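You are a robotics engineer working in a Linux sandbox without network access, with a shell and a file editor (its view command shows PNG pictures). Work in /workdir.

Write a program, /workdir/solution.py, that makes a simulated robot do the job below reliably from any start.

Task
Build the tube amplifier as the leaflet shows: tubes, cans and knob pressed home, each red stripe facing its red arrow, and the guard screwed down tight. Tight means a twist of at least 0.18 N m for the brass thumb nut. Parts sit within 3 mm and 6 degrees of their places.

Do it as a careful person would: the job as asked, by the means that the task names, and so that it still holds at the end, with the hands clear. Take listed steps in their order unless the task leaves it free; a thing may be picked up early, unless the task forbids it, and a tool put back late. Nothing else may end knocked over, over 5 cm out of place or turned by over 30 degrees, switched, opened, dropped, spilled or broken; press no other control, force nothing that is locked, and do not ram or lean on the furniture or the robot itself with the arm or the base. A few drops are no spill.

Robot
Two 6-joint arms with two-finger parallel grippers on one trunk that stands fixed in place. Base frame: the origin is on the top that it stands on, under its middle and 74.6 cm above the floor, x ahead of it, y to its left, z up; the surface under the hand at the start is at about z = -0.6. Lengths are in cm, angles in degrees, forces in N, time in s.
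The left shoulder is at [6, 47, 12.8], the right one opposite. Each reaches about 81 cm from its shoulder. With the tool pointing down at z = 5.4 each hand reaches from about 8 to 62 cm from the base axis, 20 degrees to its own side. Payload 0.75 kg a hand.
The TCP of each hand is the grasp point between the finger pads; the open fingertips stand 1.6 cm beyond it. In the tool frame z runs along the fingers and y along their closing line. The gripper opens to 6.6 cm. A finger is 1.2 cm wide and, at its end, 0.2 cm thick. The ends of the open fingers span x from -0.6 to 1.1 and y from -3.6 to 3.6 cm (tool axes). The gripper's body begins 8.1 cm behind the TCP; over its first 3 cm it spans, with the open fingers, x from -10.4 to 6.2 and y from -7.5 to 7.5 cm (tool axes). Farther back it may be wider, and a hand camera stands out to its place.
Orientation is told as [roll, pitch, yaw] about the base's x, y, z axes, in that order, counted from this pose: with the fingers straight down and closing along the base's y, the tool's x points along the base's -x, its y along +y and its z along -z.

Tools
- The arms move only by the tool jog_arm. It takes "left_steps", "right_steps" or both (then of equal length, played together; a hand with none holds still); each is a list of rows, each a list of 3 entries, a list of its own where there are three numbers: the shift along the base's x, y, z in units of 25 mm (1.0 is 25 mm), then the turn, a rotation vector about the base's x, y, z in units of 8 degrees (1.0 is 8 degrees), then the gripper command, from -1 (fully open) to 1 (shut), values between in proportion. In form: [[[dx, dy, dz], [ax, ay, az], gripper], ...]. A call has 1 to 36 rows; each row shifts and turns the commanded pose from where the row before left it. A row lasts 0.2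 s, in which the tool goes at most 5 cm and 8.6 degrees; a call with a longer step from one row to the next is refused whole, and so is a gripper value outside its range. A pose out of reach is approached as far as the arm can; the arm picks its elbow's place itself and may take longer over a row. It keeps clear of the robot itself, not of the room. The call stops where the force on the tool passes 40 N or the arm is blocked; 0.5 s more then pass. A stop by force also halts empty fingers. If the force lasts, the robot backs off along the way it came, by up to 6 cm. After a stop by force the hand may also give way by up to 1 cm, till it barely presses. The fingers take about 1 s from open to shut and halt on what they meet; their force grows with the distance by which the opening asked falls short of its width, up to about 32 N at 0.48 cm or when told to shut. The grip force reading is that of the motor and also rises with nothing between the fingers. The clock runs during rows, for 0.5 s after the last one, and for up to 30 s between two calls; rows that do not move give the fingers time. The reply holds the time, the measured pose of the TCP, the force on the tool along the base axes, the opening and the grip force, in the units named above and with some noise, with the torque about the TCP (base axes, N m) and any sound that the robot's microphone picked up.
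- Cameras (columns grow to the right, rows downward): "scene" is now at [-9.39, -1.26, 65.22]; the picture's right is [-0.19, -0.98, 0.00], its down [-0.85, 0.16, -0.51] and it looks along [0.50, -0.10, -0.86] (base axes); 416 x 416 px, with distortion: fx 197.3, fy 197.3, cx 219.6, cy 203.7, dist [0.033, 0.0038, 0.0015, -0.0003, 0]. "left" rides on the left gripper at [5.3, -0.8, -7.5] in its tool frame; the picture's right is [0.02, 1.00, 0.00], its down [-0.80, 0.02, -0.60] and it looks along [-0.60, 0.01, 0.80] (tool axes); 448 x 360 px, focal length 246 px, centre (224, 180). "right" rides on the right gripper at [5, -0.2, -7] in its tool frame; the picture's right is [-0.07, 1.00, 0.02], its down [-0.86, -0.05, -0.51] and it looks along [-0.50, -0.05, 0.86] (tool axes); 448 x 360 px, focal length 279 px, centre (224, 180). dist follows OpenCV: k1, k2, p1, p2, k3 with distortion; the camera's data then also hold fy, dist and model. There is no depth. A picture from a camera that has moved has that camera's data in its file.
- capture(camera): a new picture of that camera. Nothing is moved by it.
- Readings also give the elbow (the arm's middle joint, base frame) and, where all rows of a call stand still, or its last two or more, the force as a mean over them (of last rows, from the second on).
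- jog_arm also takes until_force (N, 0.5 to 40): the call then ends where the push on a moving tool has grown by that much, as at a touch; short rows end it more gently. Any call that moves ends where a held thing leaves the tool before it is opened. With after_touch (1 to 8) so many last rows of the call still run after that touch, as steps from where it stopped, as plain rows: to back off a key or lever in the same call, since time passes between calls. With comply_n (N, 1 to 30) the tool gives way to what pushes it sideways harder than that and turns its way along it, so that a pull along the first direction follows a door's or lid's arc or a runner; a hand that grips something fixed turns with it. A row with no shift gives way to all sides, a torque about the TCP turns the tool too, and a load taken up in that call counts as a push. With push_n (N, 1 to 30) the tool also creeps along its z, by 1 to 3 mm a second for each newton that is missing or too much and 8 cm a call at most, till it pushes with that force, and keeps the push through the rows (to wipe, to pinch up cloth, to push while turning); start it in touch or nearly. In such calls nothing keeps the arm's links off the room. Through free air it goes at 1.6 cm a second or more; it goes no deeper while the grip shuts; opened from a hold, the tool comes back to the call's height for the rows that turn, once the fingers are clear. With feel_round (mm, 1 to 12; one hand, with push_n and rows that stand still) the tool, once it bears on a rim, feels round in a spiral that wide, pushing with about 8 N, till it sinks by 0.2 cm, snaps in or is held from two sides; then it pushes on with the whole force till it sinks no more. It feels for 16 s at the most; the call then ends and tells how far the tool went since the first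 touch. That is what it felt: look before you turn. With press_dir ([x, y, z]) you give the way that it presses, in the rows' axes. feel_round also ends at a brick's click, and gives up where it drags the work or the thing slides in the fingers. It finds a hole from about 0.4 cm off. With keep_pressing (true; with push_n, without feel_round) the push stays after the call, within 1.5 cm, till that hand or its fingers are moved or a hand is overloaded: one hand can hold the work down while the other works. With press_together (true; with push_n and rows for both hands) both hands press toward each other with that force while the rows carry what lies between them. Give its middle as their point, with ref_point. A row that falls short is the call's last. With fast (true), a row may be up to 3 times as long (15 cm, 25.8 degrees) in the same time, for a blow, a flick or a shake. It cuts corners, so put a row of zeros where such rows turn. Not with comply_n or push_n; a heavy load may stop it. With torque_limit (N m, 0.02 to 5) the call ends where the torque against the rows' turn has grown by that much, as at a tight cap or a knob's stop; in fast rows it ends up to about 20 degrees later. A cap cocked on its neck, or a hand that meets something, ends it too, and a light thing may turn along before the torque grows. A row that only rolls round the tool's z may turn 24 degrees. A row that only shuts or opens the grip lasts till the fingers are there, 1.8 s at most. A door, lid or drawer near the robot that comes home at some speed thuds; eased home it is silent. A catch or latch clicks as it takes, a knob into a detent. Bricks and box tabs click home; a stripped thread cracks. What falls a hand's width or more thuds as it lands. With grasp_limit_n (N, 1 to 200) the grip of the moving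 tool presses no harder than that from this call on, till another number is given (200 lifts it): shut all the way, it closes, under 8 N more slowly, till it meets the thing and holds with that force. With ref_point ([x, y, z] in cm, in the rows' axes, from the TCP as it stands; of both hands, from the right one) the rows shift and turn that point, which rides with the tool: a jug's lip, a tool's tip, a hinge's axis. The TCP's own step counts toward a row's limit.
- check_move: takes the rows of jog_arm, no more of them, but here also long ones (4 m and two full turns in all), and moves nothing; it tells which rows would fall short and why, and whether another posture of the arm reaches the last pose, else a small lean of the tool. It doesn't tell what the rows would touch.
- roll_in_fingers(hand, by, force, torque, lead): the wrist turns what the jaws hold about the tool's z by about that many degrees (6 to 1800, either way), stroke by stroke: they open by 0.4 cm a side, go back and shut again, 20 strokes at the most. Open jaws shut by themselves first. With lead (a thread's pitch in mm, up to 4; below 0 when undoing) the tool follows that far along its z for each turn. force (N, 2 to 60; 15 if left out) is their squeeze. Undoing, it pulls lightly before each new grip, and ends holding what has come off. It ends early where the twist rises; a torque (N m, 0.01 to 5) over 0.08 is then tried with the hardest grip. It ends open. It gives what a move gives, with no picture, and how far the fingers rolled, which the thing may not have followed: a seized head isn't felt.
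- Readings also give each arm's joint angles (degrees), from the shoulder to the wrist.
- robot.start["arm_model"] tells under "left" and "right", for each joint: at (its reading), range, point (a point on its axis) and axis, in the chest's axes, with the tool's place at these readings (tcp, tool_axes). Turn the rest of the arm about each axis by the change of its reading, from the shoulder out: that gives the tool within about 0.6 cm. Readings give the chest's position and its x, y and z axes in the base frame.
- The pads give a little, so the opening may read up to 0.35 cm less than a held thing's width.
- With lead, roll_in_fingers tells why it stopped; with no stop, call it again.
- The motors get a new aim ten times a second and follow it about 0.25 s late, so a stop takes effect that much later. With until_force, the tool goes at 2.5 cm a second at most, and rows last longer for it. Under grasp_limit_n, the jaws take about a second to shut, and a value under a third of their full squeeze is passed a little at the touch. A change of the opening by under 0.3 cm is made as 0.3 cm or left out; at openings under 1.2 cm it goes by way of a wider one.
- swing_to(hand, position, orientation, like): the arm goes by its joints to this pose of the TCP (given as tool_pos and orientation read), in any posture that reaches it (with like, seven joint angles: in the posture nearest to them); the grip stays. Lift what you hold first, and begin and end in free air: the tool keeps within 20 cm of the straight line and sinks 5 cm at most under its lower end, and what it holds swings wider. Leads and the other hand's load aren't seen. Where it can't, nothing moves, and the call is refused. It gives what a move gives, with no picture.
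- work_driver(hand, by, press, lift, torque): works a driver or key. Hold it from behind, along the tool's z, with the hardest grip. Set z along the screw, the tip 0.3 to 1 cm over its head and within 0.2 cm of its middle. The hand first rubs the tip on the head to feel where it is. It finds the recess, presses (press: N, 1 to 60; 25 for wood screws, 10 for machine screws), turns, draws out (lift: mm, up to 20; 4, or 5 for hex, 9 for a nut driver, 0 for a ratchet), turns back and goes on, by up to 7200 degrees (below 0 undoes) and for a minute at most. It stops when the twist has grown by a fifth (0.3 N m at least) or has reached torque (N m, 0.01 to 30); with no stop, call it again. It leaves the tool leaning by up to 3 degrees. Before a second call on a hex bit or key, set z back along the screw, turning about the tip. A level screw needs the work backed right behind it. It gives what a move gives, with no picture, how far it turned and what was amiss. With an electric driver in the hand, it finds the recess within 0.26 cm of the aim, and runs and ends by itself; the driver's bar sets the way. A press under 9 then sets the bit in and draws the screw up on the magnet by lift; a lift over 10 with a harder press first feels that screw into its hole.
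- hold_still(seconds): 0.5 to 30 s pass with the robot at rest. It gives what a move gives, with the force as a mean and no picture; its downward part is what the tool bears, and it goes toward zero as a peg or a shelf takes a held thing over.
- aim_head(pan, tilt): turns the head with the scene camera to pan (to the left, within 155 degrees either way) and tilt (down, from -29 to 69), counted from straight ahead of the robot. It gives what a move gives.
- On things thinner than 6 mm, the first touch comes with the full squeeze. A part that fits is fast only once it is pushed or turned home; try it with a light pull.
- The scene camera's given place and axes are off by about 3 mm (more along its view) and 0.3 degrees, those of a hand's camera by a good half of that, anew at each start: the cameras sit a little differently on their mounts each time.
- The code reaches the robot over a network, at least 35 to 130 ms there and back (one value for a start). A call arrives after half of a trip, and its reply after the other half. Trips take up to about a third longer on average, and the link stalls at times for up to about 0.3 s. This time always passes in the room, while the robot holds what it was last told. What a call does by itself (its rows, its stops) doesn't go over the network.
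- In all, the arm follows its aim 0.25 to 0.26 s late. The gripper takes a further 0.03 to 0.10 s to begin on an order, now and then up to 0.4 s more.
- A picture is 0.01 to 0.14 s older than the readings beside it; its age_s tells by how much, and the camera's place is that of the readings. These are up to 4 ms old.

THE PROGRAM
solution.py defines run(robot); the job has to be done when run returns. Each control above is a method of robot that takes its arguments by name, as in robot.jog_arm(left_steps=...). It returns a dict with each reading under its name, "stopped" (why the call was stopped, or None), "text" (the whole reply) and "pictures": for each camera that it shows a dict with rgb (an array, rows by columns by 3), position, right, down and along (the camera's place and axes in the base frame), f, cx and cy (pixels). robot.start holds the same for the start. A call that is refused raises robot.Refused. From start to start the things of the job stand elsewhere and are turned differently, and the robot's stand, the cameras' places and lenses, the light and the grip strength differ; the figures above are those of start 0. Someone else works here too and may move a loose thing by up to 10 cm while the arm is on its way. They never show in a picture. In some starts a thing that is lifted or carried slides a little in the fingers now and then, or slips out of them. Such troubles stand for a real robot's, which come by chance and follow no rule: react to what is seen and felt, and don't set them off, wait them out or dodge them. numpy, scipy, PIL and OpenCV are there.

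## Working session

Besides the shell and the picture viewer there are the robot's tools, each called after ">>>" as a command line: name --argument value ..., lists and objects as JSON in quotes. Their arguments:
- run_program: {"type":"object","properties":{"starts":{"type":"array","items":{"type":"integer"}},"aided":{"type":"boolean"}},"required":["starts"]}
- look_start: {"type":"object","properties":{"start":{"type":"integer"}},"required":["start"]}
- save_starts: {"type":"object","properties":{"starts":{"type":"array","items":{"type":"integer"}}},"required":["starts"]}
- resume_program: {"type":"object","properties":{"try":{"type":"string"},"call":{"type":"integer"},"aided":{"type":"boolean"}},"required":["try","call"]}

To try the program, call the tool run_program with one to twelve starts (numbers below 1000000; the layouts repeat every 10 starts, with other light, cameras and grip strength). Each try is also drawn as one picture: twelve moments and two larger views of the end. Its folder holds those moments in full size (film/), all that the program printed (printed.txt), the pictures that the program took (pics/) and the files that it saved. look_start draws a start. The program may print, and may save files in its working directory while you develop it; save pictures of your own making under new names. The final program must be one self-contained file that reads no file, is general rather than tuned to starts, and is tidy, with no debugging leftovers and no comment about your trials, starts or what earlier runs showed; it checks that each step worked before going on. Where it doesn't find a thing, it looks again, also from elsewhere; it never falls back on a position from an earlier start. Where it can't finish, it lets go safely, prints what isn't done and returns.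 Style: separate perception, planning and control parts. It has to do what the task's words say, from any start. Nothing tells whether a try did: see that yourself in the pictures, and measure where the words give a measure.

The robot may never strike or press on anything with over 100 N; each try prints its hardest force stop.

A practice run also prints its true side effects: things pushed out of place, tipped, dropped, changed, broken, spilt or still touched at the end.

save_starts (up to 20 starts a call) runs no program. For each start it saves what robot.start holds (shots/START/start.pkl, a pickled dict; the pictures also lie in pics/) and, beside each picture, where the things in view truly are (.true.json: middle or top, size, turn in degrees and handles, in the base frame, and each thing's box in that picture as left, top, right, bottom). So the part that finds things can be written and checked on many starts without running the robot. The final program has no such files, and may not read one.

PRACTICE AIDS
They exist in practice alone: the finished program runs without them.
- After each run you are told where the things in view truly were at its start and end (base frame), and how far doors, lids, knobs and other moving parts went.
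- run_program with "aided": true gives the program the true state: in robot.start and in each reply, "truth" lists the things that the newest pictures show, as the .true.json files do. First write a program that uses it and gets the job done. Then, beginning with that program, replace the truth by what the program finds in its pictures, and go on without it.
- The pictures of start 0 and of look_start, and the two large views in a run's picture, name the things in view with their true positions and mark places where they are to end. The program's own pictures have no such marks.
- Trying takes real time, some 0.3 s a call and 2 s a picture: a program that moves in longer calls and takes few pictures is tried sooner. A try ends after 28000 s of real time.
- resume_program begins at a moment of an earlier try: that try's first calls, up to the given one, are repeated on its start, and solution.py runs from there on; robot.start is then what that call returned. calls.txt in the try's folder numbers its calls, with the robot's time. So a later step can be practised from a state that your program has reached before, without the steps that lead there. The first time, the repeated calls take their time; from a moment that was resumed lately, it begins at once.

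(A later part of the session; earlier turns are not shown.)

```bash
cd /workdir; sed 's/  */ /g; s/\([^0-9]\)0\./\1./g; s/\[ /[/g; s/ \]/]/g' runs/025_start34/log.txt | cut -c1-230
```

```text
 anchor [.13 .33 .89 -.2 -.42 .09] [.01 -. . .01 -. .01]
travel q [.61 -11.48 76.92 62.84 93.31 -22.86] cmd-aim [.08 -. .28 -.03 -.08 -.15] [-7. 1. -8.]
travel q [19.51 -27.7 97.59 -65.98 108.82 11.13] cmd-aim [.23 -.03 .17 -.19 .23 .16] [8. . 7.]
travel q [-9.9 -16.39 85.22 -6.78 87.19 -28.96] cmd-aim [-.08 .01 .11 .09 -.14 .06] [-8. -2. -7.]
travel q [-18.08 -32.07 107.71 -30.66 99.17 144.21] cmd-aim [.21 -.05 -.08 .01 .16 .07] [6. 2. 6.]
travel q [27.8 -18.96 97.61 -31.3 87.7 140.9] cmd-aim [.11 .65 -.63 .07 .25 .14] [-7. 4. -6.]
travel q [.61 -35.8 100.49 39.09 104.48 125.02] cmd-aim [.47 -.05 .05 -.29 -.17 .31] [6. -3. 6.]
travel q [-26.93 -24.22 93.02 -61.43 105.23 106.21] cmd-aim [-.23 .02 . -.13 -.31 -.11] [-6. -4. -8.]
travel q [5.11 -32.46 112.2 1.17 100.05 75.41] cmd-aim [.23 .28 -.2 .03 .04 .39] [7. -1. 6.]
far q [10.12 29.49 36.81 1.07 99.51 .49] cmd-aim [.11 .79 -1.01 -.04 .54 -.11] [-14. 3. -6.]
 anchor [.11 .79 -1.01 -.04 .54 -.11] [-.01 .03 .18 .05 -.57 -.06]
anchored q [10.11 29.52 36.98 1.12 98.94 .44] cmd-aim [.01 -.03 -.18 -.05 .57 .06] [6. -1. 5.]
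rolled q [10.14 29.58 36.79 1.11 99.08 -39.38] cmd-aim [-.01 -.09 .01 -.04 .43 -.13] [-3. 1. -1.]
held q [10.14 29.58 36.79 1.11 99.08 -39.38] cmd-aim [-.01 -.09 .01 -.04 .43 -.13] [-3. -. -.]
up q [9.9 25.71 31.58 -2.99 96.35 -4.48] cmd-aim [.09 .19 .44 -.05 .09 .35] [-3. . -8.]
down q [10.29 29.78 36.87 .73 99.97 .3] cmd-aim [-.2 .41 -.44 .23 .12 .05] [-1. -. 3.]
 anchor [-.2 .41 -.44 .23 .12 .05] [-.01 .08 -.07 -.02 .28 .19]
rolled q [10.33 29.97 38.1 .85 99.61 -39.65] cmd-aim [-.04 -.19 -1.22 -.12 .36 -.05] [4. -1. 4.]
held q [10.33 29.98 38.1 .85 99.61 -39.65] cmd-aim [-.04 -.19 -1.23 -.12 .36 -.05] [4. -1. 4.]
relaxed q [10.33 29.93 37.91 .72 99.58 -39.7] cmd-aim [.01 -.03 .27 .15 -.26 -.14] [14. -3. 9.]
up q [9.97 25.71 32.18 -2.91 95.26 -4.26] cmd-aim [.04 .26 .09 .06 .49 .12] [22. -5. 15.]
down q [10.04 30. 37.19 1.18 100.29 .13] cmd-aim [-.01 .25 -1.11 -.12 .19 -.] [-18. 3. -11.]
 anchor [-.01 .25 -1.11 -.12 .19 -.] [.01 -.01 .1 -.05 .01 .]
[10, 10, 70, 0, 119, 0] every row is in reach
[10, 10, 70, 0, 123, 0] every row is in reach
[10, 10, 70, 0, 12, 0] every row is in reach
[10, 30, 19, 0, 90, 0] every row is in reach
[10, 10, 70, 0, 90, 171] every row is in reach
rss 136 cpu 1
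```

```bash
cd /workdir && wc -l src/* dev/* && cat src/60_control.py
```

```text
    23 src/00_head.py
   188 src/10_geometry.py
   140 src/20_shapes.py
    48 src/22_robot.py
   270 src/24_kit.py
    23 src/25_seats.py
   100 src/26_world.py
   186 src/30_vision.py
   253 src/32_finding.py
    72 src/35_calibration.py
    78 src/50_routes.py
   313 src/52_grasps.py
   276 src/60_control.py
    50 src/62_rig.py
   277 src/70_lookout.py
   182 src/80_handling.py
   200 src/85_fitting.py
    85 src/90_assembly.py
    54 dev/ba.pkl
    99 dev/ba.py
    52 dev/ba2.py
    47 dev/ba3.py
    89 dev/base.py
    41 dev/cal.py
     7 dev/dump.py
    16 dev/e1.py
    20 dev/e10.py
     7 dev/e11.py
    24 dev/e12.py
     5 dev/e13.py
    24 dev/e14.py
    42 dev/e2.py
    34 dev/e3.py
    31 dev/e4.py
    25 dev/e5.py
    48 dev/e6.py
    32 dev/e7.py
    36 dev/e8.py
    18 dev/e9.py
     8 dev/ed.py
    20 dev/fing.py
    22 dev/fr.py
    16 dev/fr2.py
    10 dev/g1.py
    18 dev/g10.py
    15 dev/g2.py
    12 dev/g3.py
    22 dev/g4.py
    15 dev/g5.py
     9 dev/g6.py
    11 dev/g7.py
    22 dev/g8.py
     8 dev/g9.py
     6 dev/h1.py
    18 dev/h10.py
    16 dev/h11.py
     9 dev/h12.py
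     5 dev/h13.py
    17 dev/h14.py
    25 dev/h2.py
    26 dev/h3.py
    16 dev/h4.py
    26 dev/h5.py
    18 dev/h6.py
     8 dev/h7.py
     6 dev/h8.py
    34 dev/h9.py
    24 dev/k1.py
     2 dev/lg.sh
  2798 dev/lib.py
    11 dev/mkworlds.py
    69 dev/mock.py
    17 dev/mont.py
     2 dev/nl.sh
    21 dev/off.py
    14 dev/ortho.py
    12 dev/recal.py
     2 dev/sb.sh
     5 dev/sh.py
     0 dev/truth0.json
     0 dev/truth1.json
     0 dev/truth2.json
     0 dev/truth3.json
     0 dev/truth4.json
     0 dev/truth5.json
     0 dev/truth6.json
     0 dev/truth7.json
     0 dev/truth8.json
     0 dev/truth9.json
    94 dev/util.py
     6 dev/views.py
    87 dev/vw.py
     4 dev/world0.pkl
     7 dev/world1.pkl
     6 dev/world2.pkl
     6 dev/world3.pkl
     4 dev/world4.pkl
     5 dev/world5.pkl
    12 dev/world6.pkl
     4 dev/world7.pkl
     6 dev/world8.pkl
     7 dev/world9.pkl
  7178 total
# ======================================================================================
# Control: moving the soft arms accurately
# ======================================================================================

class Arm:
    """Drives one arm along joint paths, making up for the sag and the friction of its joints."""

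    STIFFNESS = np.radians([43.0, 265.0, 227.0, 10.6, 37.0, 10.4])     # N m for a degree
    FRICTION = np.array([0.13, 0.50, 0.37, 0.07, 0.16, 0.11])          # degrees
    FRICTION_BY_LOAD = np.array([0.0, 0.075, 0.0, 0.25, 0.2, 0.0])     # degrees for a N m
    SAG = np.array([0.0, 0.26, 0.25, 0.0, 0.04, 0.0])
    SAG_BY_LOAD = np.array([0.0, 0.184, 0.0, 0.52, 0.39, 0.0])
    DRAG = 4.0                                                         # N by which the shoulder's friction is in doubt
    LEEWAY = np.array([0.08, 0.0, 0.08, 0.2, 0.2, 0.3])                # degrees
    SHOULDER, ROLL = np.eye(6)[[1, 5]]
    FINGERS_DOWN = np.diag([-1.0, 1.0, -1.0])

    def __init__(self, robot, hand):
        self.robot, self.hand = robot, hand
        self.kinematics = Kinematics(hand, robot.start)     # as calibrated
        self.nominal = Kinematics(hand, robot.start)        # as the robot itself reckons
        self.load = self.grip = None     # the part in the fingers, and the tool's pose in its frame
        self.snapped = False             # something has been heard to snap in
        self.read(robot.start)
        picture = robot.start["pictures"].get(hand) or robot.capture(camera=hand)["pictures"][hand]
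        self.colour_gains = np.ones(3)
        self.given_mount = inverse(self.kinematics.tool(self.motors)) @ camera_pose(picture)
        self.mount = self.given_mount
        self.sense = np.zeros(6)         # the way in which each joint last moved
        self.course = self.q             # the joint angles last aimed at
        self.command = self.motors       # the motors' present aim
        self.strain = None               # while the tool bears on something: how far the aim lies beyond them
        self.asked_opening = self.opening
        self.at_rest = True

    def read(self, reply):
        """Takes the motor angles that best agree with the rounded readings of joints and tool."""
        motors = np.delete(np.array(reply[self.hand + "_joint angles"], float), 2)
        attitude = Rotation.from_euler("xyz", reply[self.hand + "_orientation"], degrees=True)
        tool = self.nominal.tool(motors)
        spin = attitude * Rotation.from_matrix(self.FINGERS_DOWN @ tool[:3, :3].T)
        weights = np.repeat([1 / 0.01, 1 / np.radians(0.03)], 3)
        errors = np.r_[reply[self.hand + "_tool_pos"] - origin(tool), spin.as_rotvec()] * weights
        rows = np.radians(self.nominal.jacobian(motors)) * weights[:, None]
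        self.motors = motors + np.linalg.solve(rows.T @ rows + np.eye(6) / 0.03 ** 2, rows.T @ errors)
        self.opening = reply[self.hand + "_opening"]
        self.torque = np.array(reply[self.hand + "_ft_torque"])
        self.snapped |= "snap" in str(reply.get("heard"))
        self.hindrance = reply["stopped"] or ("out of reach" if "out of reach" in reply["text"] else "")
        if self.hindrance:
            self.command, self.course, self.sense = self.motors, self.q, np.zeros(6)
            self.strain = self.motors - self.aim(self.q, 0)
        self.reply = reply  #dev
        if self.load:
            self.load.pose = self.pose @ inverse(self.grip)
            if self.opening < 0.8:
                part, self.load = self.load, None
                raise Setback(f"the {part.kind.name} has slipped from the {self.hand} hand", part)

    def hold(self, part):
        """Notes that the part, at its present pose, rides with the tool."""
        self.load, self.grip = part, inverse(part.pose) @ self.pose

    @property
    def q(self):
        return self.motors + self.kinematics.offset

    @property
    def pose(self):
        return self.kinematics.tool(self.q)

    def camera(self, q):
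        return self.kinematics.tool(q) @ self.mount

    def aim(self, q, sense):
        """The motor aim under which joints that move in this sense come to rest at q."""
        load = self.kinematics.weight_torques(q)
        return (q - self.kinematics.offset - self.SAG - self.SAG_BY_LOAD * load
                + sense * (self.FRICTION + self.FRICTION_BY_LOAD * np.abs(load)))

    def rows(self, aims):
        poses = self.nominal.tool(aims)
        shifts = np.diff(origin(poses), axis=0) / 2.5
        turns = untwist(poses[1:] @ inverse(poses[:-1]))[:, 3:] / 8.0
        grip = float(np.clip(1 - 2 * self.asked_opening / FULL_OPENING, -1, 1))
        return [[a.tolist(), b.tolist(), grip] for a, b in zip(shifts, turns)]

    def admits(self, waypoints):
        """Whether the robot would let the arm go through these joint waypoints."""
        path = self.paced(np.array([self.q, *waypoints]), 3.5)
        path = path[np.linspace(0, len(path) - 1, min(len(path), 30)).round().astype(int)]
        rows = self.rows(np.array([self.command, *self.aim(path, 0)]))
        return "fall short" not in self.robot.check_move(**{self.hand + "_steps": rows})["text"]

    def anchor(self):
        """Gives the motors their aim afresh, so that it is known exactly. Only then can one joint be
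        turned far without stirring the others."""
        command = self.aim(self.q, self.sense)
        tool = self.nominal.tool(command)
        angles = Rotation.from_matrix(tool[:3, :3] @ self.FINGERS_DOWN).as_euler("xyz", degrees=True)
        self.read(self.robot.swing_to(hand=self.hand, position=origin(tool).tolist(), orientation=angles.tolist(),
                                      like=np.insert(command, 2, 0).tolist()))
        log("    anchor", self.command - command, self.aim(self.q, self.sense) - command)  #dev
        self.command = command

    def send(self, aims, **options):
        """Moves the motors' aim as from the first of these through the others. Returns False if the
        robot cut the move short."""
        aims = np.array(aims) + np.clip(self.command - aims[0], -3, 3)
        rows = []
        for step, spin, grip in self.rows(aims):
            pieces = int(max(norm(step) / 1.9, norm(spin) / 1.03)) + 1
            rows += [[np.divide(step, pieces).tolist(), np.divide(spin, pieces).tolist(), grip]] * pieces
        self.command = aims[-1]
        for first in range(0, len(rows), 36):
            reply = self.robot.jog_arm(**{self.hand + "_steps": rows[first:first + 36]}, **options)
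            self.read(reply)
            if self.hindrance:
                return False
        return True

    def paced(self, knots, speed):
        """One set of joint angles for each row, easing in and out, at `speed` cm a row at most."""
        dense = np.concatenate([np.linspace(a, b, 24, endpoint=False) for a, b in zip(knots, knots[1:])]
                               + [knots[-1:]])
        poses = self.kinematics.tool(dense)
        steps = untwist(inverse(poses[:-1]) @ poses[1:])
        lengths = np.maximum.reduce([norm(steps[:, :3]), norm(steps[:, 3:]) / 1.8,
                                     np.abs(np.diff(dense, axis=0)).max(1) / 2.2])
        way = np.r_[0, np.cumsum(lengths + 1e-9)]
        count = int(np.ceil(way[-1] / speed + (1.3 if way[-1] > speed / 2 else 0)))
        shares = np.minimum.reduce([np.ones(count), 0.6 * np.arange(1, count + 1), 0.37 * np.arange(count, 0, -1)])
        stations = np.cumsum(shares) / shares.sum() * way[-1]
        return np.column_stack([np.interp(stations, way, angles) for angles in dense.T])

    def follow(self, waypoints, speed=3.5, rest=0, strain=None, **options):
        """Goes through joint waypoints, then stays for `rest` rows.

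        A move with a strain is one in touch with something: the motors' aim ends so far beyond the
        last waypoint, and the next move starts from that aim.
        """
        start, former = (self.q, np.zeros(6)) if self.strain is None else (self.course, self.strain)
        path = np.array([start, *self.paced(np.array([start, *waypoints]), speed)])
        senses = [self.sense]
        for change in np.diff(path, axis=0):
            senses.append(np.where(np.abs(change) > 0.004, np.sign(change), senses[-1]))
        strains = np.linspace(former, np.zeros(6) if strain is None else strain, len(path))
        aims = list(self.aim(path, np.array(senses)) + strains)
        self.sense, self.course, self.strain, self.at_rest = senses[-1], path[-1], strain, rest >= 3
        return self.send(aims + aims[-1:] * rest, **options)

    @property
    def startled(self):
        """Whether the last move was cut short only because empty fingers lost touch with something."""
        return "left the tool" in str(self.hindrance)

    def glide(self, target, speed=1.0, rest=0):
        """Goes straight to a tool pose."""
        for _ in range(3):
            self.relax()
            step = untwist(inverse(self.pose) @ target)
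            count = int(np.ceil(max(norm(step[:3]), norm(step[3:]) / 3) + 1e-6))
            path = self.kinematics.joints(self.pose @ twist(np.outer(np.arange(1, count + 1) / count, step)))
            if self.kinematics.slack(path).min() < -3 or np.abs(np.diff([self.q, *path], axis=0)).max() > 40:
                break
            if self.follow(path, speed, rest):
                return
            if not self.startled:
                break
        raise Setback(f"the {self.hand} arm could not go straight to its goal")

    def back_off(self):
        """Draws the tool back along its fingers, or lifts it where the joints do not allow that."""
        poses = self.pose @ shift(z=-np.arange(5.5, 2.9, -0.5))
        within = self.kinematics.slack(self.kinematics.joints(poses)) > -1
        if within.any():
            self.glide(poses[np.argmax(within)], speed=1.2)
        else:
            self.rise(3.5)

    def lifted(self, q, height):
        """The joint angles at which the shoulder alone has raised the tool by the height."""
        return q + self.SHOULDER * height / np.radians(self.kinematics.jacobian(q)[2, 1])

    def above(self, tool, height):
        """The pose from which a dip by the height leads to a tool pose."""
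        return self.kinematics.tool(self.lifted(self.kinematics.joints(tool), height))

    def rise(self, height):
        self.relax()
        self.follow([self.lifted(self.q, height)], 0.5, 2)

    def dip(self, travel, force, line=None):
        """Lowers the tool by the shoulder alone, step by step, till it has gone so far, bears down with
        the force, or something snaps in; it then goes on bearing down. Given the joint angles of a line
        to keep to, the other joints are steered there under the load, which is eased while they stray."""
        self.relax()
        start, floor = self.q, origin(self.pose)[2] - travel
        jacobian = self.kinematics.jacobian(start)
        give = -jacobian[2] / 100 / self.STIFFNESS     # degrees for a newton
        stride = (self.lifted(start, -0.25) - start)[1] / give[1]
        aimed, push, astray, idle, stay, arrived = 0.0, 0.0, 0.0, None, np.zeros(6), travel < 0.1 or self.snapped
        trace = []  #dev
        top = self.pose  #dev
        for _ in range(32):
            if arrived and astray < 0.15:
                break
            step = 0.0 if arrived else min(stride + 0.3 * push, force - push + 1.0, 6.0 if line is None else 3.5)
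            aimed += step * (np.clip((0.27 - astray) / 0.13, -1, 1) if push > 8 else 1)
            strain = (stay + 0.85 * give * push) * (1 - self.SHOULDER)
            if not self.follow([start + self.SHOULDER * give * aimed], 0.3, 2, strain):
                break
            went = (self.q - start)[1] / give[1]
            if idle is None and went > 0.2 * stride:
                idle = np.clip(aimed - went, -self.DRAG, self.DRAG)
            push = max(aimed - went - (self.DRAG if idle is None else idle), 0.0)
            arrived = arrived or origin(self.pose)[2] < floor + 0.1 or push >= force or self.snapped
            if line is not None and (push > 3 or arrived):
                miss = (line - self.q) * (1 - self.SHOULDER)
                stay = np.clip(stay + 0.7 * (miss - np.clip(miss, -self.LEEWAY, self.LEEWAY)), -2.5, 2.5)
                astray = norm(jacobian[:2] @ np.radians(miss))
            trace.append(f"{push:.0f}:{100 * origin(top - self.pose)[2]:.0f}/{100 * astray:.0f}")  #dev
        log("    dip", *trace[-14:], "snap" * self.snapped, "i", idle and round(idle), np.round(self.reply[self.hand + "_force"]))  #dev

    def roll(self, angle, speed=4.4, **options):
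        """Turns the last joint alone by an angle, clockwise as seen along the fingers. Returns False if
        the robot cut the turn short."""
        start, strain = (self.q, np.zeros(6)) if self.strain is None else (self.course, self.strain)
        return self.follow([start + self.ROLL * self.kinematics.side * angle], speed, 2, strain, **options)

    def twist(self):
        """What the last joint's turns have built up since the arm was last relaxed, in N m."""
        return 0.0 if self.strain is None else self.kinematics.side * (self.course - self.q)[5] * self.STIFFNESS[5]

    def relax(self):
        """Takes the aim back to where the tool is, so that it presses no more."""
        if self.strain is not None:
            aims = np.linspace(self.aim(self.course, self.sense) + self.strain, self.aim(self.q, 0), 4)
            self.sense, self.strain = np.zeros(6), None
            self.send([*aims, aims[-1]])

    def settle(self, target, point=np.zeros(3), tolerance=0.05, tries=6):
        """Creeps till a point of the tool is within the tolerance of where the target pose has it."""
        for _ in range(tries):
            miss = apply(target, point) - apply(self.pose, point)
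            lean = untwist(target @ inverse(self.pose))[3:]
            if norm(miss * [1, 1, 0.3]) < tolerance and norm(lean) < 0.5 + 4 * tolerance:
                return
            self.follow([self.q + self.nudge(miss, lean, apply(self.pose, point))], rest=3)

    def nudge(self, miss, lean, point):
        """A small change of the joints that corrects the tool, reversing as few of them as it can."""
        jacobian = self.kinematics.jacobian(self.q, point)
        weights = np.array([1, 1, 0.3, 0.12, 0.12, 0.12])
        rows = np.vstack([np.radians(jacobian[:3]), jacobian[3:]]) * weights[:, None]
        wanted = np.r_[miss, lean] * weights
        options = []
        for moving in itertools.product((0.0, 1.0), repeat=6):
            used = rows * moving
            change = np.linalg.solve(used.T @ used + 1e-3 * np.eye(6), used.T @ wanted)
            doubt = moving * (0.02 + 0.15 * self.FRICTION * (change * self.sense <= 0))
            options.append((np.sum((used @ change - wanted) ** 2) + np.sum((rows * doubt) ** 2), change))
        return min(options, key=lambda option: option[0])[1]

    def set_opening(self, opening, **options):
        self.asked_opening = opening
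        self.at_rest = True
        return self.send([self.command] * 3, **options)

    def look(self):
        """A picture from the hand's camera, with the arm at rest."""
        if not self.at_rest:
            self.read(self.robot.hold_still(seconds=0.6))
            self.at_rest = True
        picture = self.robot.capture(camera=self.hand)["pictures"][self.hand]
        return View(picture, self.camera(self.q), self.colour_gains)
```

```bash
cd /workdir && cat src/62_rig.py src/85_fitting.py
```

```text
class Rig:
    """Both arms, moved clear of the work and of each other."""

    def __init__(self, robot):
        self.robot = robot
        self.arms = {hand: Arm(robot, hand) for hand in HANDS}
        self.world = None
        self.unexplored = []

    def other(self, arm):
        return next(other for other in self.arms.values() if other is not arm)

    def holder(self):
        return next((arm for arm in self.arms.values() if arm.load), None)

    def space(self, arm):
        other = self.other(arm)
        solids = self.world.obstacles(arm.load) + self.unexplored + arm_solids(other.kinematics, other.q)
        load = arm.load and carry(inverse(arm.grip), self.world.balls_of(arm.load))
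        return Space(arm.kinematics, solids, max(arm.opening, arm.asked_opening), load)

    def way_to(self, arm, goal):
        """Joint waypoints to the goal that are free and that the robot admits, or None."""
        space = self.space(arm)
        for stations in ([arm.q, goal], [arm.q, PARKED, goal]):
            legs = [space.route(start, end) for start, end in zip(stations, stations[1:])]
            if any(leg is None for leg in legs):
                break
            if arm.admits(np.concatenate(legs)):
                return np.concatenate(legs)
        return None

    def travel(self, arm, *goals):
        """Takes an arm to the first of these sets of joint angles to which there is a way."""
        for _ in range(3):
            way = next((way for goal in goals if (way := self.way_to(arm, goal)) is not None), None)
            if way is None:
                raise Setback(f"the {arm.hand} arm found no free way")
            if arm.follow(way, rest=3) and np.abs(arm.q - way[-1]).max() < 3:
                return
            if arm.hindrance and not arm.startled:
                break
        raise Setback(f"the {arm.hand} arm was held up on its way")

    def reach(self, arm, tool):
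        self.travel(arm, arm.kinematics.joints(tool))

    def park(self, arm):
        if np.abs(arm.q - PARKED).max() > 3:
            self.travel(arm, PARKED)
# ======================================================================================
# Control: putting parts into their seats and fastening them
# ======================================================================================

class Fitter:
    TOUCH, FEEL, PRESS = 3, 6, 33               # N: a part is let down, felt into its seat, pressed on its top
    PUSH, SLIPPERY_PUSH = 22, 13                # N with a part between the fingers, and with a can
    SNUG, ENOUGH, TIGHT = 0.15, 0.24, 0.31      # N m
    MOST_TURNS = 10
    # where the seat is felt for, along and across the finger pads
    SEARCH = ((0, 0), (0.2, 0), (-0.2, 0), (0.1, 0.17), (-0.1, -0.17), (-0.1, 0.17), (0.1, -0.17), (0.4, 0), (-0.4, 0),
              (0.3, 0.2), (-0.3, 0.2), (-0.3, -0.2), (0.3, -0.2), (0, 0.36), (0, -0.36))

    def __init__(self, handler):
        self.handler = handler
        self.rig, self.lookout, self.planner, self.world = handler.rig, handler.lookout, handler.planner, handler.world

    def line_up(self, arm, seat):
        """Brings the held part over its seat; returns its pose in the seat as this hand sees it."""
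        for last_try in (False, True):
            goal = self.planner.seating(arm, seat).pose
            self.rig.park(self.rig.other(arm))
            self.rig.reach(arm, shift(z=seat.entry + 1.8) @ goal @ arm.grip)
            view = self.lookout.look(arm)
            drift = self.lookout.drift(view)
            show(view, [arm.load.kind, CHASSIS], [arm.load.pose, self.world.chassis], "hover")  #dev
            if not seat.kind.slender:
                self.lookout.measure_hold(arm, [view])
            if drift is not None:
                return shift_by(origin(drift @ goal - goal) * [1, 1, 0]) @ goal
            if last_try:
                return goal
            self.lookout.check_chassis()

    def feel(self, arm, mouth, hover, depth):
        """Lets the held part down toward a pose and so far beyond. Returns how far below it it gets."""
        part = arm.load
        arm.settle(arm.above(mouth @ arm.grip, hover), apply(inverse(arm.grip), self.world.scale * part.kind.leads().mean(0)))
        log("  hover", true_state(arm.robot, part))  #dev
        arm.dip(origin(arm.pose - mouth @ arm.grip)[2] + depth, self.TOUCH if part.kind is PILLAR else self.FEEL)
        return origin(mouth @ arm.grip - arm.pose)[2]

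    def find_rim(self, arm, mouth):
        """The held part's pose at the seat's mouth, at the height at which it touches the rim.
        A pillar would only tip over the end of its rod, so it is not tried."""
        tool = mouth @ arm.grip
        if arm.load.kind is PILLAR:
            arm.glide(arm.above(tool, 0.6), speed=0.5, rest=3)
            return mouth
        beside = shift_by(self.planner.roomier_side(arm, tool, 0.6 * unit(tool[:3, 1] * [1, 1, 0])))
        arm.glide(arm.above(beside @ tool, 0.8), speed=0.5, rest=3)
        depth = self.feel(arm, beside @ mouth, 0.8, 0.7)
        return shift(z=-max(depth, -0.7)) @ mouth if depth < 0.55 else mouth

    def enter(self, arm, seat, goal):
        """Feels for the place where the held part goes deeper than the seat's rim; returns the way there
        from where the seat was thought to be."""
        mouth = self.find_rim(arm, shift(z=self.world.scale * seat.entry) @ goal)
        across = unit(arm.pose[:3, 1] * [1, 1, 0])
        log("  rim", rel(arm, goal)[:3], true_state(arm.robot, arm.load))  #dev
        for along, aside in self.SEARCH:
            offset = shift_by(along * np.cross(across, Z) + aside * across)
            if arm.snapped:
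                return offset
            arm.rise(origin(mouth - arm.load.pose)[2] + 0.55)
            entered = self.feel(arm, offset @ mouth, 0.5, seat.play + 0.2) > max(seat.play - 0.35, seat.play / 2)
            log("  felt", entered, rel(arm, goal)[:3], true_state(arm.robot, arm.load))  #dev
            if seat.kind is PILLAR:
                entered &= self.is_round_rod(arm, goal)
            if entered:
                self.rig.park(self.rig.other(arm))
                return offset
        raise Setback(f"the {seat.name} did not go in")

    def is_round_rod(self, arm, goal):
        """Looks how the held pillar has turned between the fingers, and whether its foot is still at the rod."""
        arm.relax()
        self.lookout.measure_hold(arm, self.lookout.watch(arm))
        return norm(origin(arm.load.pose - goal)[:2]) < 0.6

    def insert(self, arm, seat):
        """Puts the held part into its seat and lets go of it."""
        part, goal = arm.load, self.line_up(arm, seat)
        arm.snapped = False
        try:
            felt = self.enter(arm, seat, goal) @ goal
            if origin(part.pose - goal)[2] > 2:
                arm.glide(shift(z=0.9) @ felt @ arm.grip, speed=0.7, rest=2)
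        except Setback:
            if arm.load:
                arm.glide(shift(z=seat.entry + 1.5 - origin(part.pose - goal)[2]) @ arm.pose, speed=0.7, rest=2)
            raise
        if seat.fastening == "press":
            arm.dip(origin(part.pose - goal)[2] + 0.5, self.SLIPPERY_PUSH if part.kind is CAN else self.PUSH, arm.q)
        elif seat.fastening == "rest":
            arm.dip(origin(part.pose - goal)[2] + 0.5, self.TOUCH)
        log("  pushed", rel(arm, goal)[:3], true_state(arm.robot, part))  #dev
        part.seat, part.snapped, part.pose = seat, arm.snapped, goal
        arm.load, arm.snapped = None, False
        self.handler.let_go(arm)
        log("  released", true_state(arm.robot, part))  #dev

    def secure(self, part):
        """Makes sure that a part in its seat is home, by the means that the seat calls for."""
        means = {"press": self.press_home, "rest": self.rests_well, "screw": self.screw_down}
        part.home = means[part.seat.fastening](part)
        if not part.home:
            raise Setback(f"the {part.seat.name} is not home", part)

    def rests_well(self, part, height=0.6):
        """Looks whether a part stands upright in its seat, less than this height above its place."""
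        if not self.lookout.confirm(part) or not self.world.has_entered(part, part.seat):
            raise Setback(f"the {part.seat.name} is not in its seat", part)
        misfit = self.world.misfit(part, part.seat)
        log("  misfit", np.array(misfit), true_state(self.rig.robot, part))  #dev
        return misfit.above < height and misfit.lean < 4.2

    def press_home(self, part):
        """True once the part has snapped in, or is seen to be home after the hardest press. A can may
        snap in askew, so it is looked at as well."""
        for _ in range(3):
            if part.snapped and part.kind is not CAN or self.rests_well(part) and part.snapped:
                return True
            self.press_top(part)
        return self.rests_well(part, 0.6 if part.snapped else 0.25)

    def press_top(self, part):
        """Presses on the middle of a part's top with the fingertips, and brings it upright under the load."""
        _, _, arm, grip, opening = self.planner.pressing(part)
        leaning = shift_by(self.world.scale * part.kind.length * axis_of(part.pose) * [1, 1, 0])
        tool = shift(z=0.4) @ self.world.seat_pose(part.seat) @ grip
        log("  top", arm.hand, desc(grip), origin(leaning))  #dev
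        self.rig.park(self.rig.other(arm))
        arm.set_opening(opening)
        self.rig.reach(arm, tool @ shift(z=-2.0))
        tool = self.as_seen(arm, tool)
        arm.glide(arm.above(leaning @ tool, 0.9), speed=0.4, rest=3)
        arm.settle(arm.above(leaning @ tool, 0.9), FINGER[0, 0] * Z, tolerance=0.08)
        arm.dip(2.2, self.PUSH if part.snapped else self.PRESS, arm.kinematics.joints(tool))
        part.snapped, arm.snapped = part.snapped or arm.snapped, False
        arm.back_off()
        log("  pressed", true_state(arm.robot, part))  #dev

    def as_seen(self, arm, tool):
        """A tool pose at the chassis, moved to where this hand's camera shows the chassis to be."""
        drift = self.lookout.drift(self.lookout.look(arm))
        return tool if drift is None else shift_by(origin(drift @ tool - tool) * [1, 1, 0]) @ tool

    def round_nut(self, arm, part, tool):
        """The tool's pose round a nut as it is now seen. `tool` is that pose for the nut in its seat."""
        self.lookout.follow_nut(arm, part)
        tool = shift_by(origin(part.pose - self.world.seat_pose(part.seat)) * [1, 1, 0]) @ tool
        return tool @ turn("z", heading((inverse(tool) @ arm.pose)[:3, 0]))

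    def tighten(self, arm):
        """Turns the held nut on in small steps. True if it then stands a twist that counts as tight."""
        twists = [0.0] * 3
        arm.relax()
        while len(twists) < 14 and np.mean(twists[-3:]) < self.TIGHT:
            arm.roll(2.2, speed=0.5)
            twists.append((arm.twist() - arm.torque @ axis_of(arm.pose)) / 2)
        log("      tw", np.array(twists[3:]))  #dev
        return np.mean(twists[-3:]) > self.ENOUGH

    def screw_down(self, part):
        """Runs a nut down its rod, stroke by stroke. True once it has proved tight under two grips in a row."""
        _, arm, way, opening = self.planner.turning(part)
        span, proofs = abs(way[-1, 5] - way[0, 5]), 0
        tool = arm.kinematics.tool(way[len(way) // 2]) @ shift(-FINGER_MIDDLE * (1 - span / 300))
        log("  screw", arm.hand, span, round(angle_between(axis_of(tool), -Z)), way[0].round())  #dev
        part.pose = shift(z=part.seat.entry - part.seat.play - 0.2) @ self.world.seat_pose(part.seat)
        self.rig.park(self.rig.other(arm))
        arm.set_opening(opening)
        self.rig.reach(arm, arm.above(tool, 2.8))
        arm.anchor()
        arm.glide(self.round_nut(arm, part, tool), speed=0.5, rest=3)
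        for _ in range(int(self.MOST_TURNS * 360 / span) + 3):
            arm.roll(arm.kinematics.side * (way[0, 5] - arm.q[5]))
            arm.relax()
            hold = self.round_nut(arm, part, tool)
            arm.settle(hold, (FINGER[0, 0] - 0.6) * Z, tolerance=0.07)
            if norm(origin(arm.pose - hold)) > 0.45:
                log("    skipped", origin(arm.pose - hold))  #dev
                continue
            before = origin(arm.pose - hold) @ hold[:3, :3]  #dev
            arm.set_opening(0.0)
            if arm.opening < 1.5:
                break
            shut, q = origin(arm.pose - hold) @ hold[:3, :3], arm.q  #dev
            if proofs or not arm.roll(span, speed=2.2, torque_limit=self.SNUG):
                proofs = proofs + 1 if self.tighten(arm) else 0
            log("    turn", round(arm.twist(), 2), before, shut, origin(arm.pose - hold) @ hold[:3, :3], (arm.q - q)[:5].round(1), true_state(arm.robot, part))  #dev
            arm.relax()
            arm.set_opening(opening)
            if proofs == 2:
                break
        arm.set_opening(opening)
        arm.rise(3.0)
        log("  screwed", true_state(arm.robot, part))  #dev
        return proofs == 2 and self.rests_well(part, 0.4)
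```

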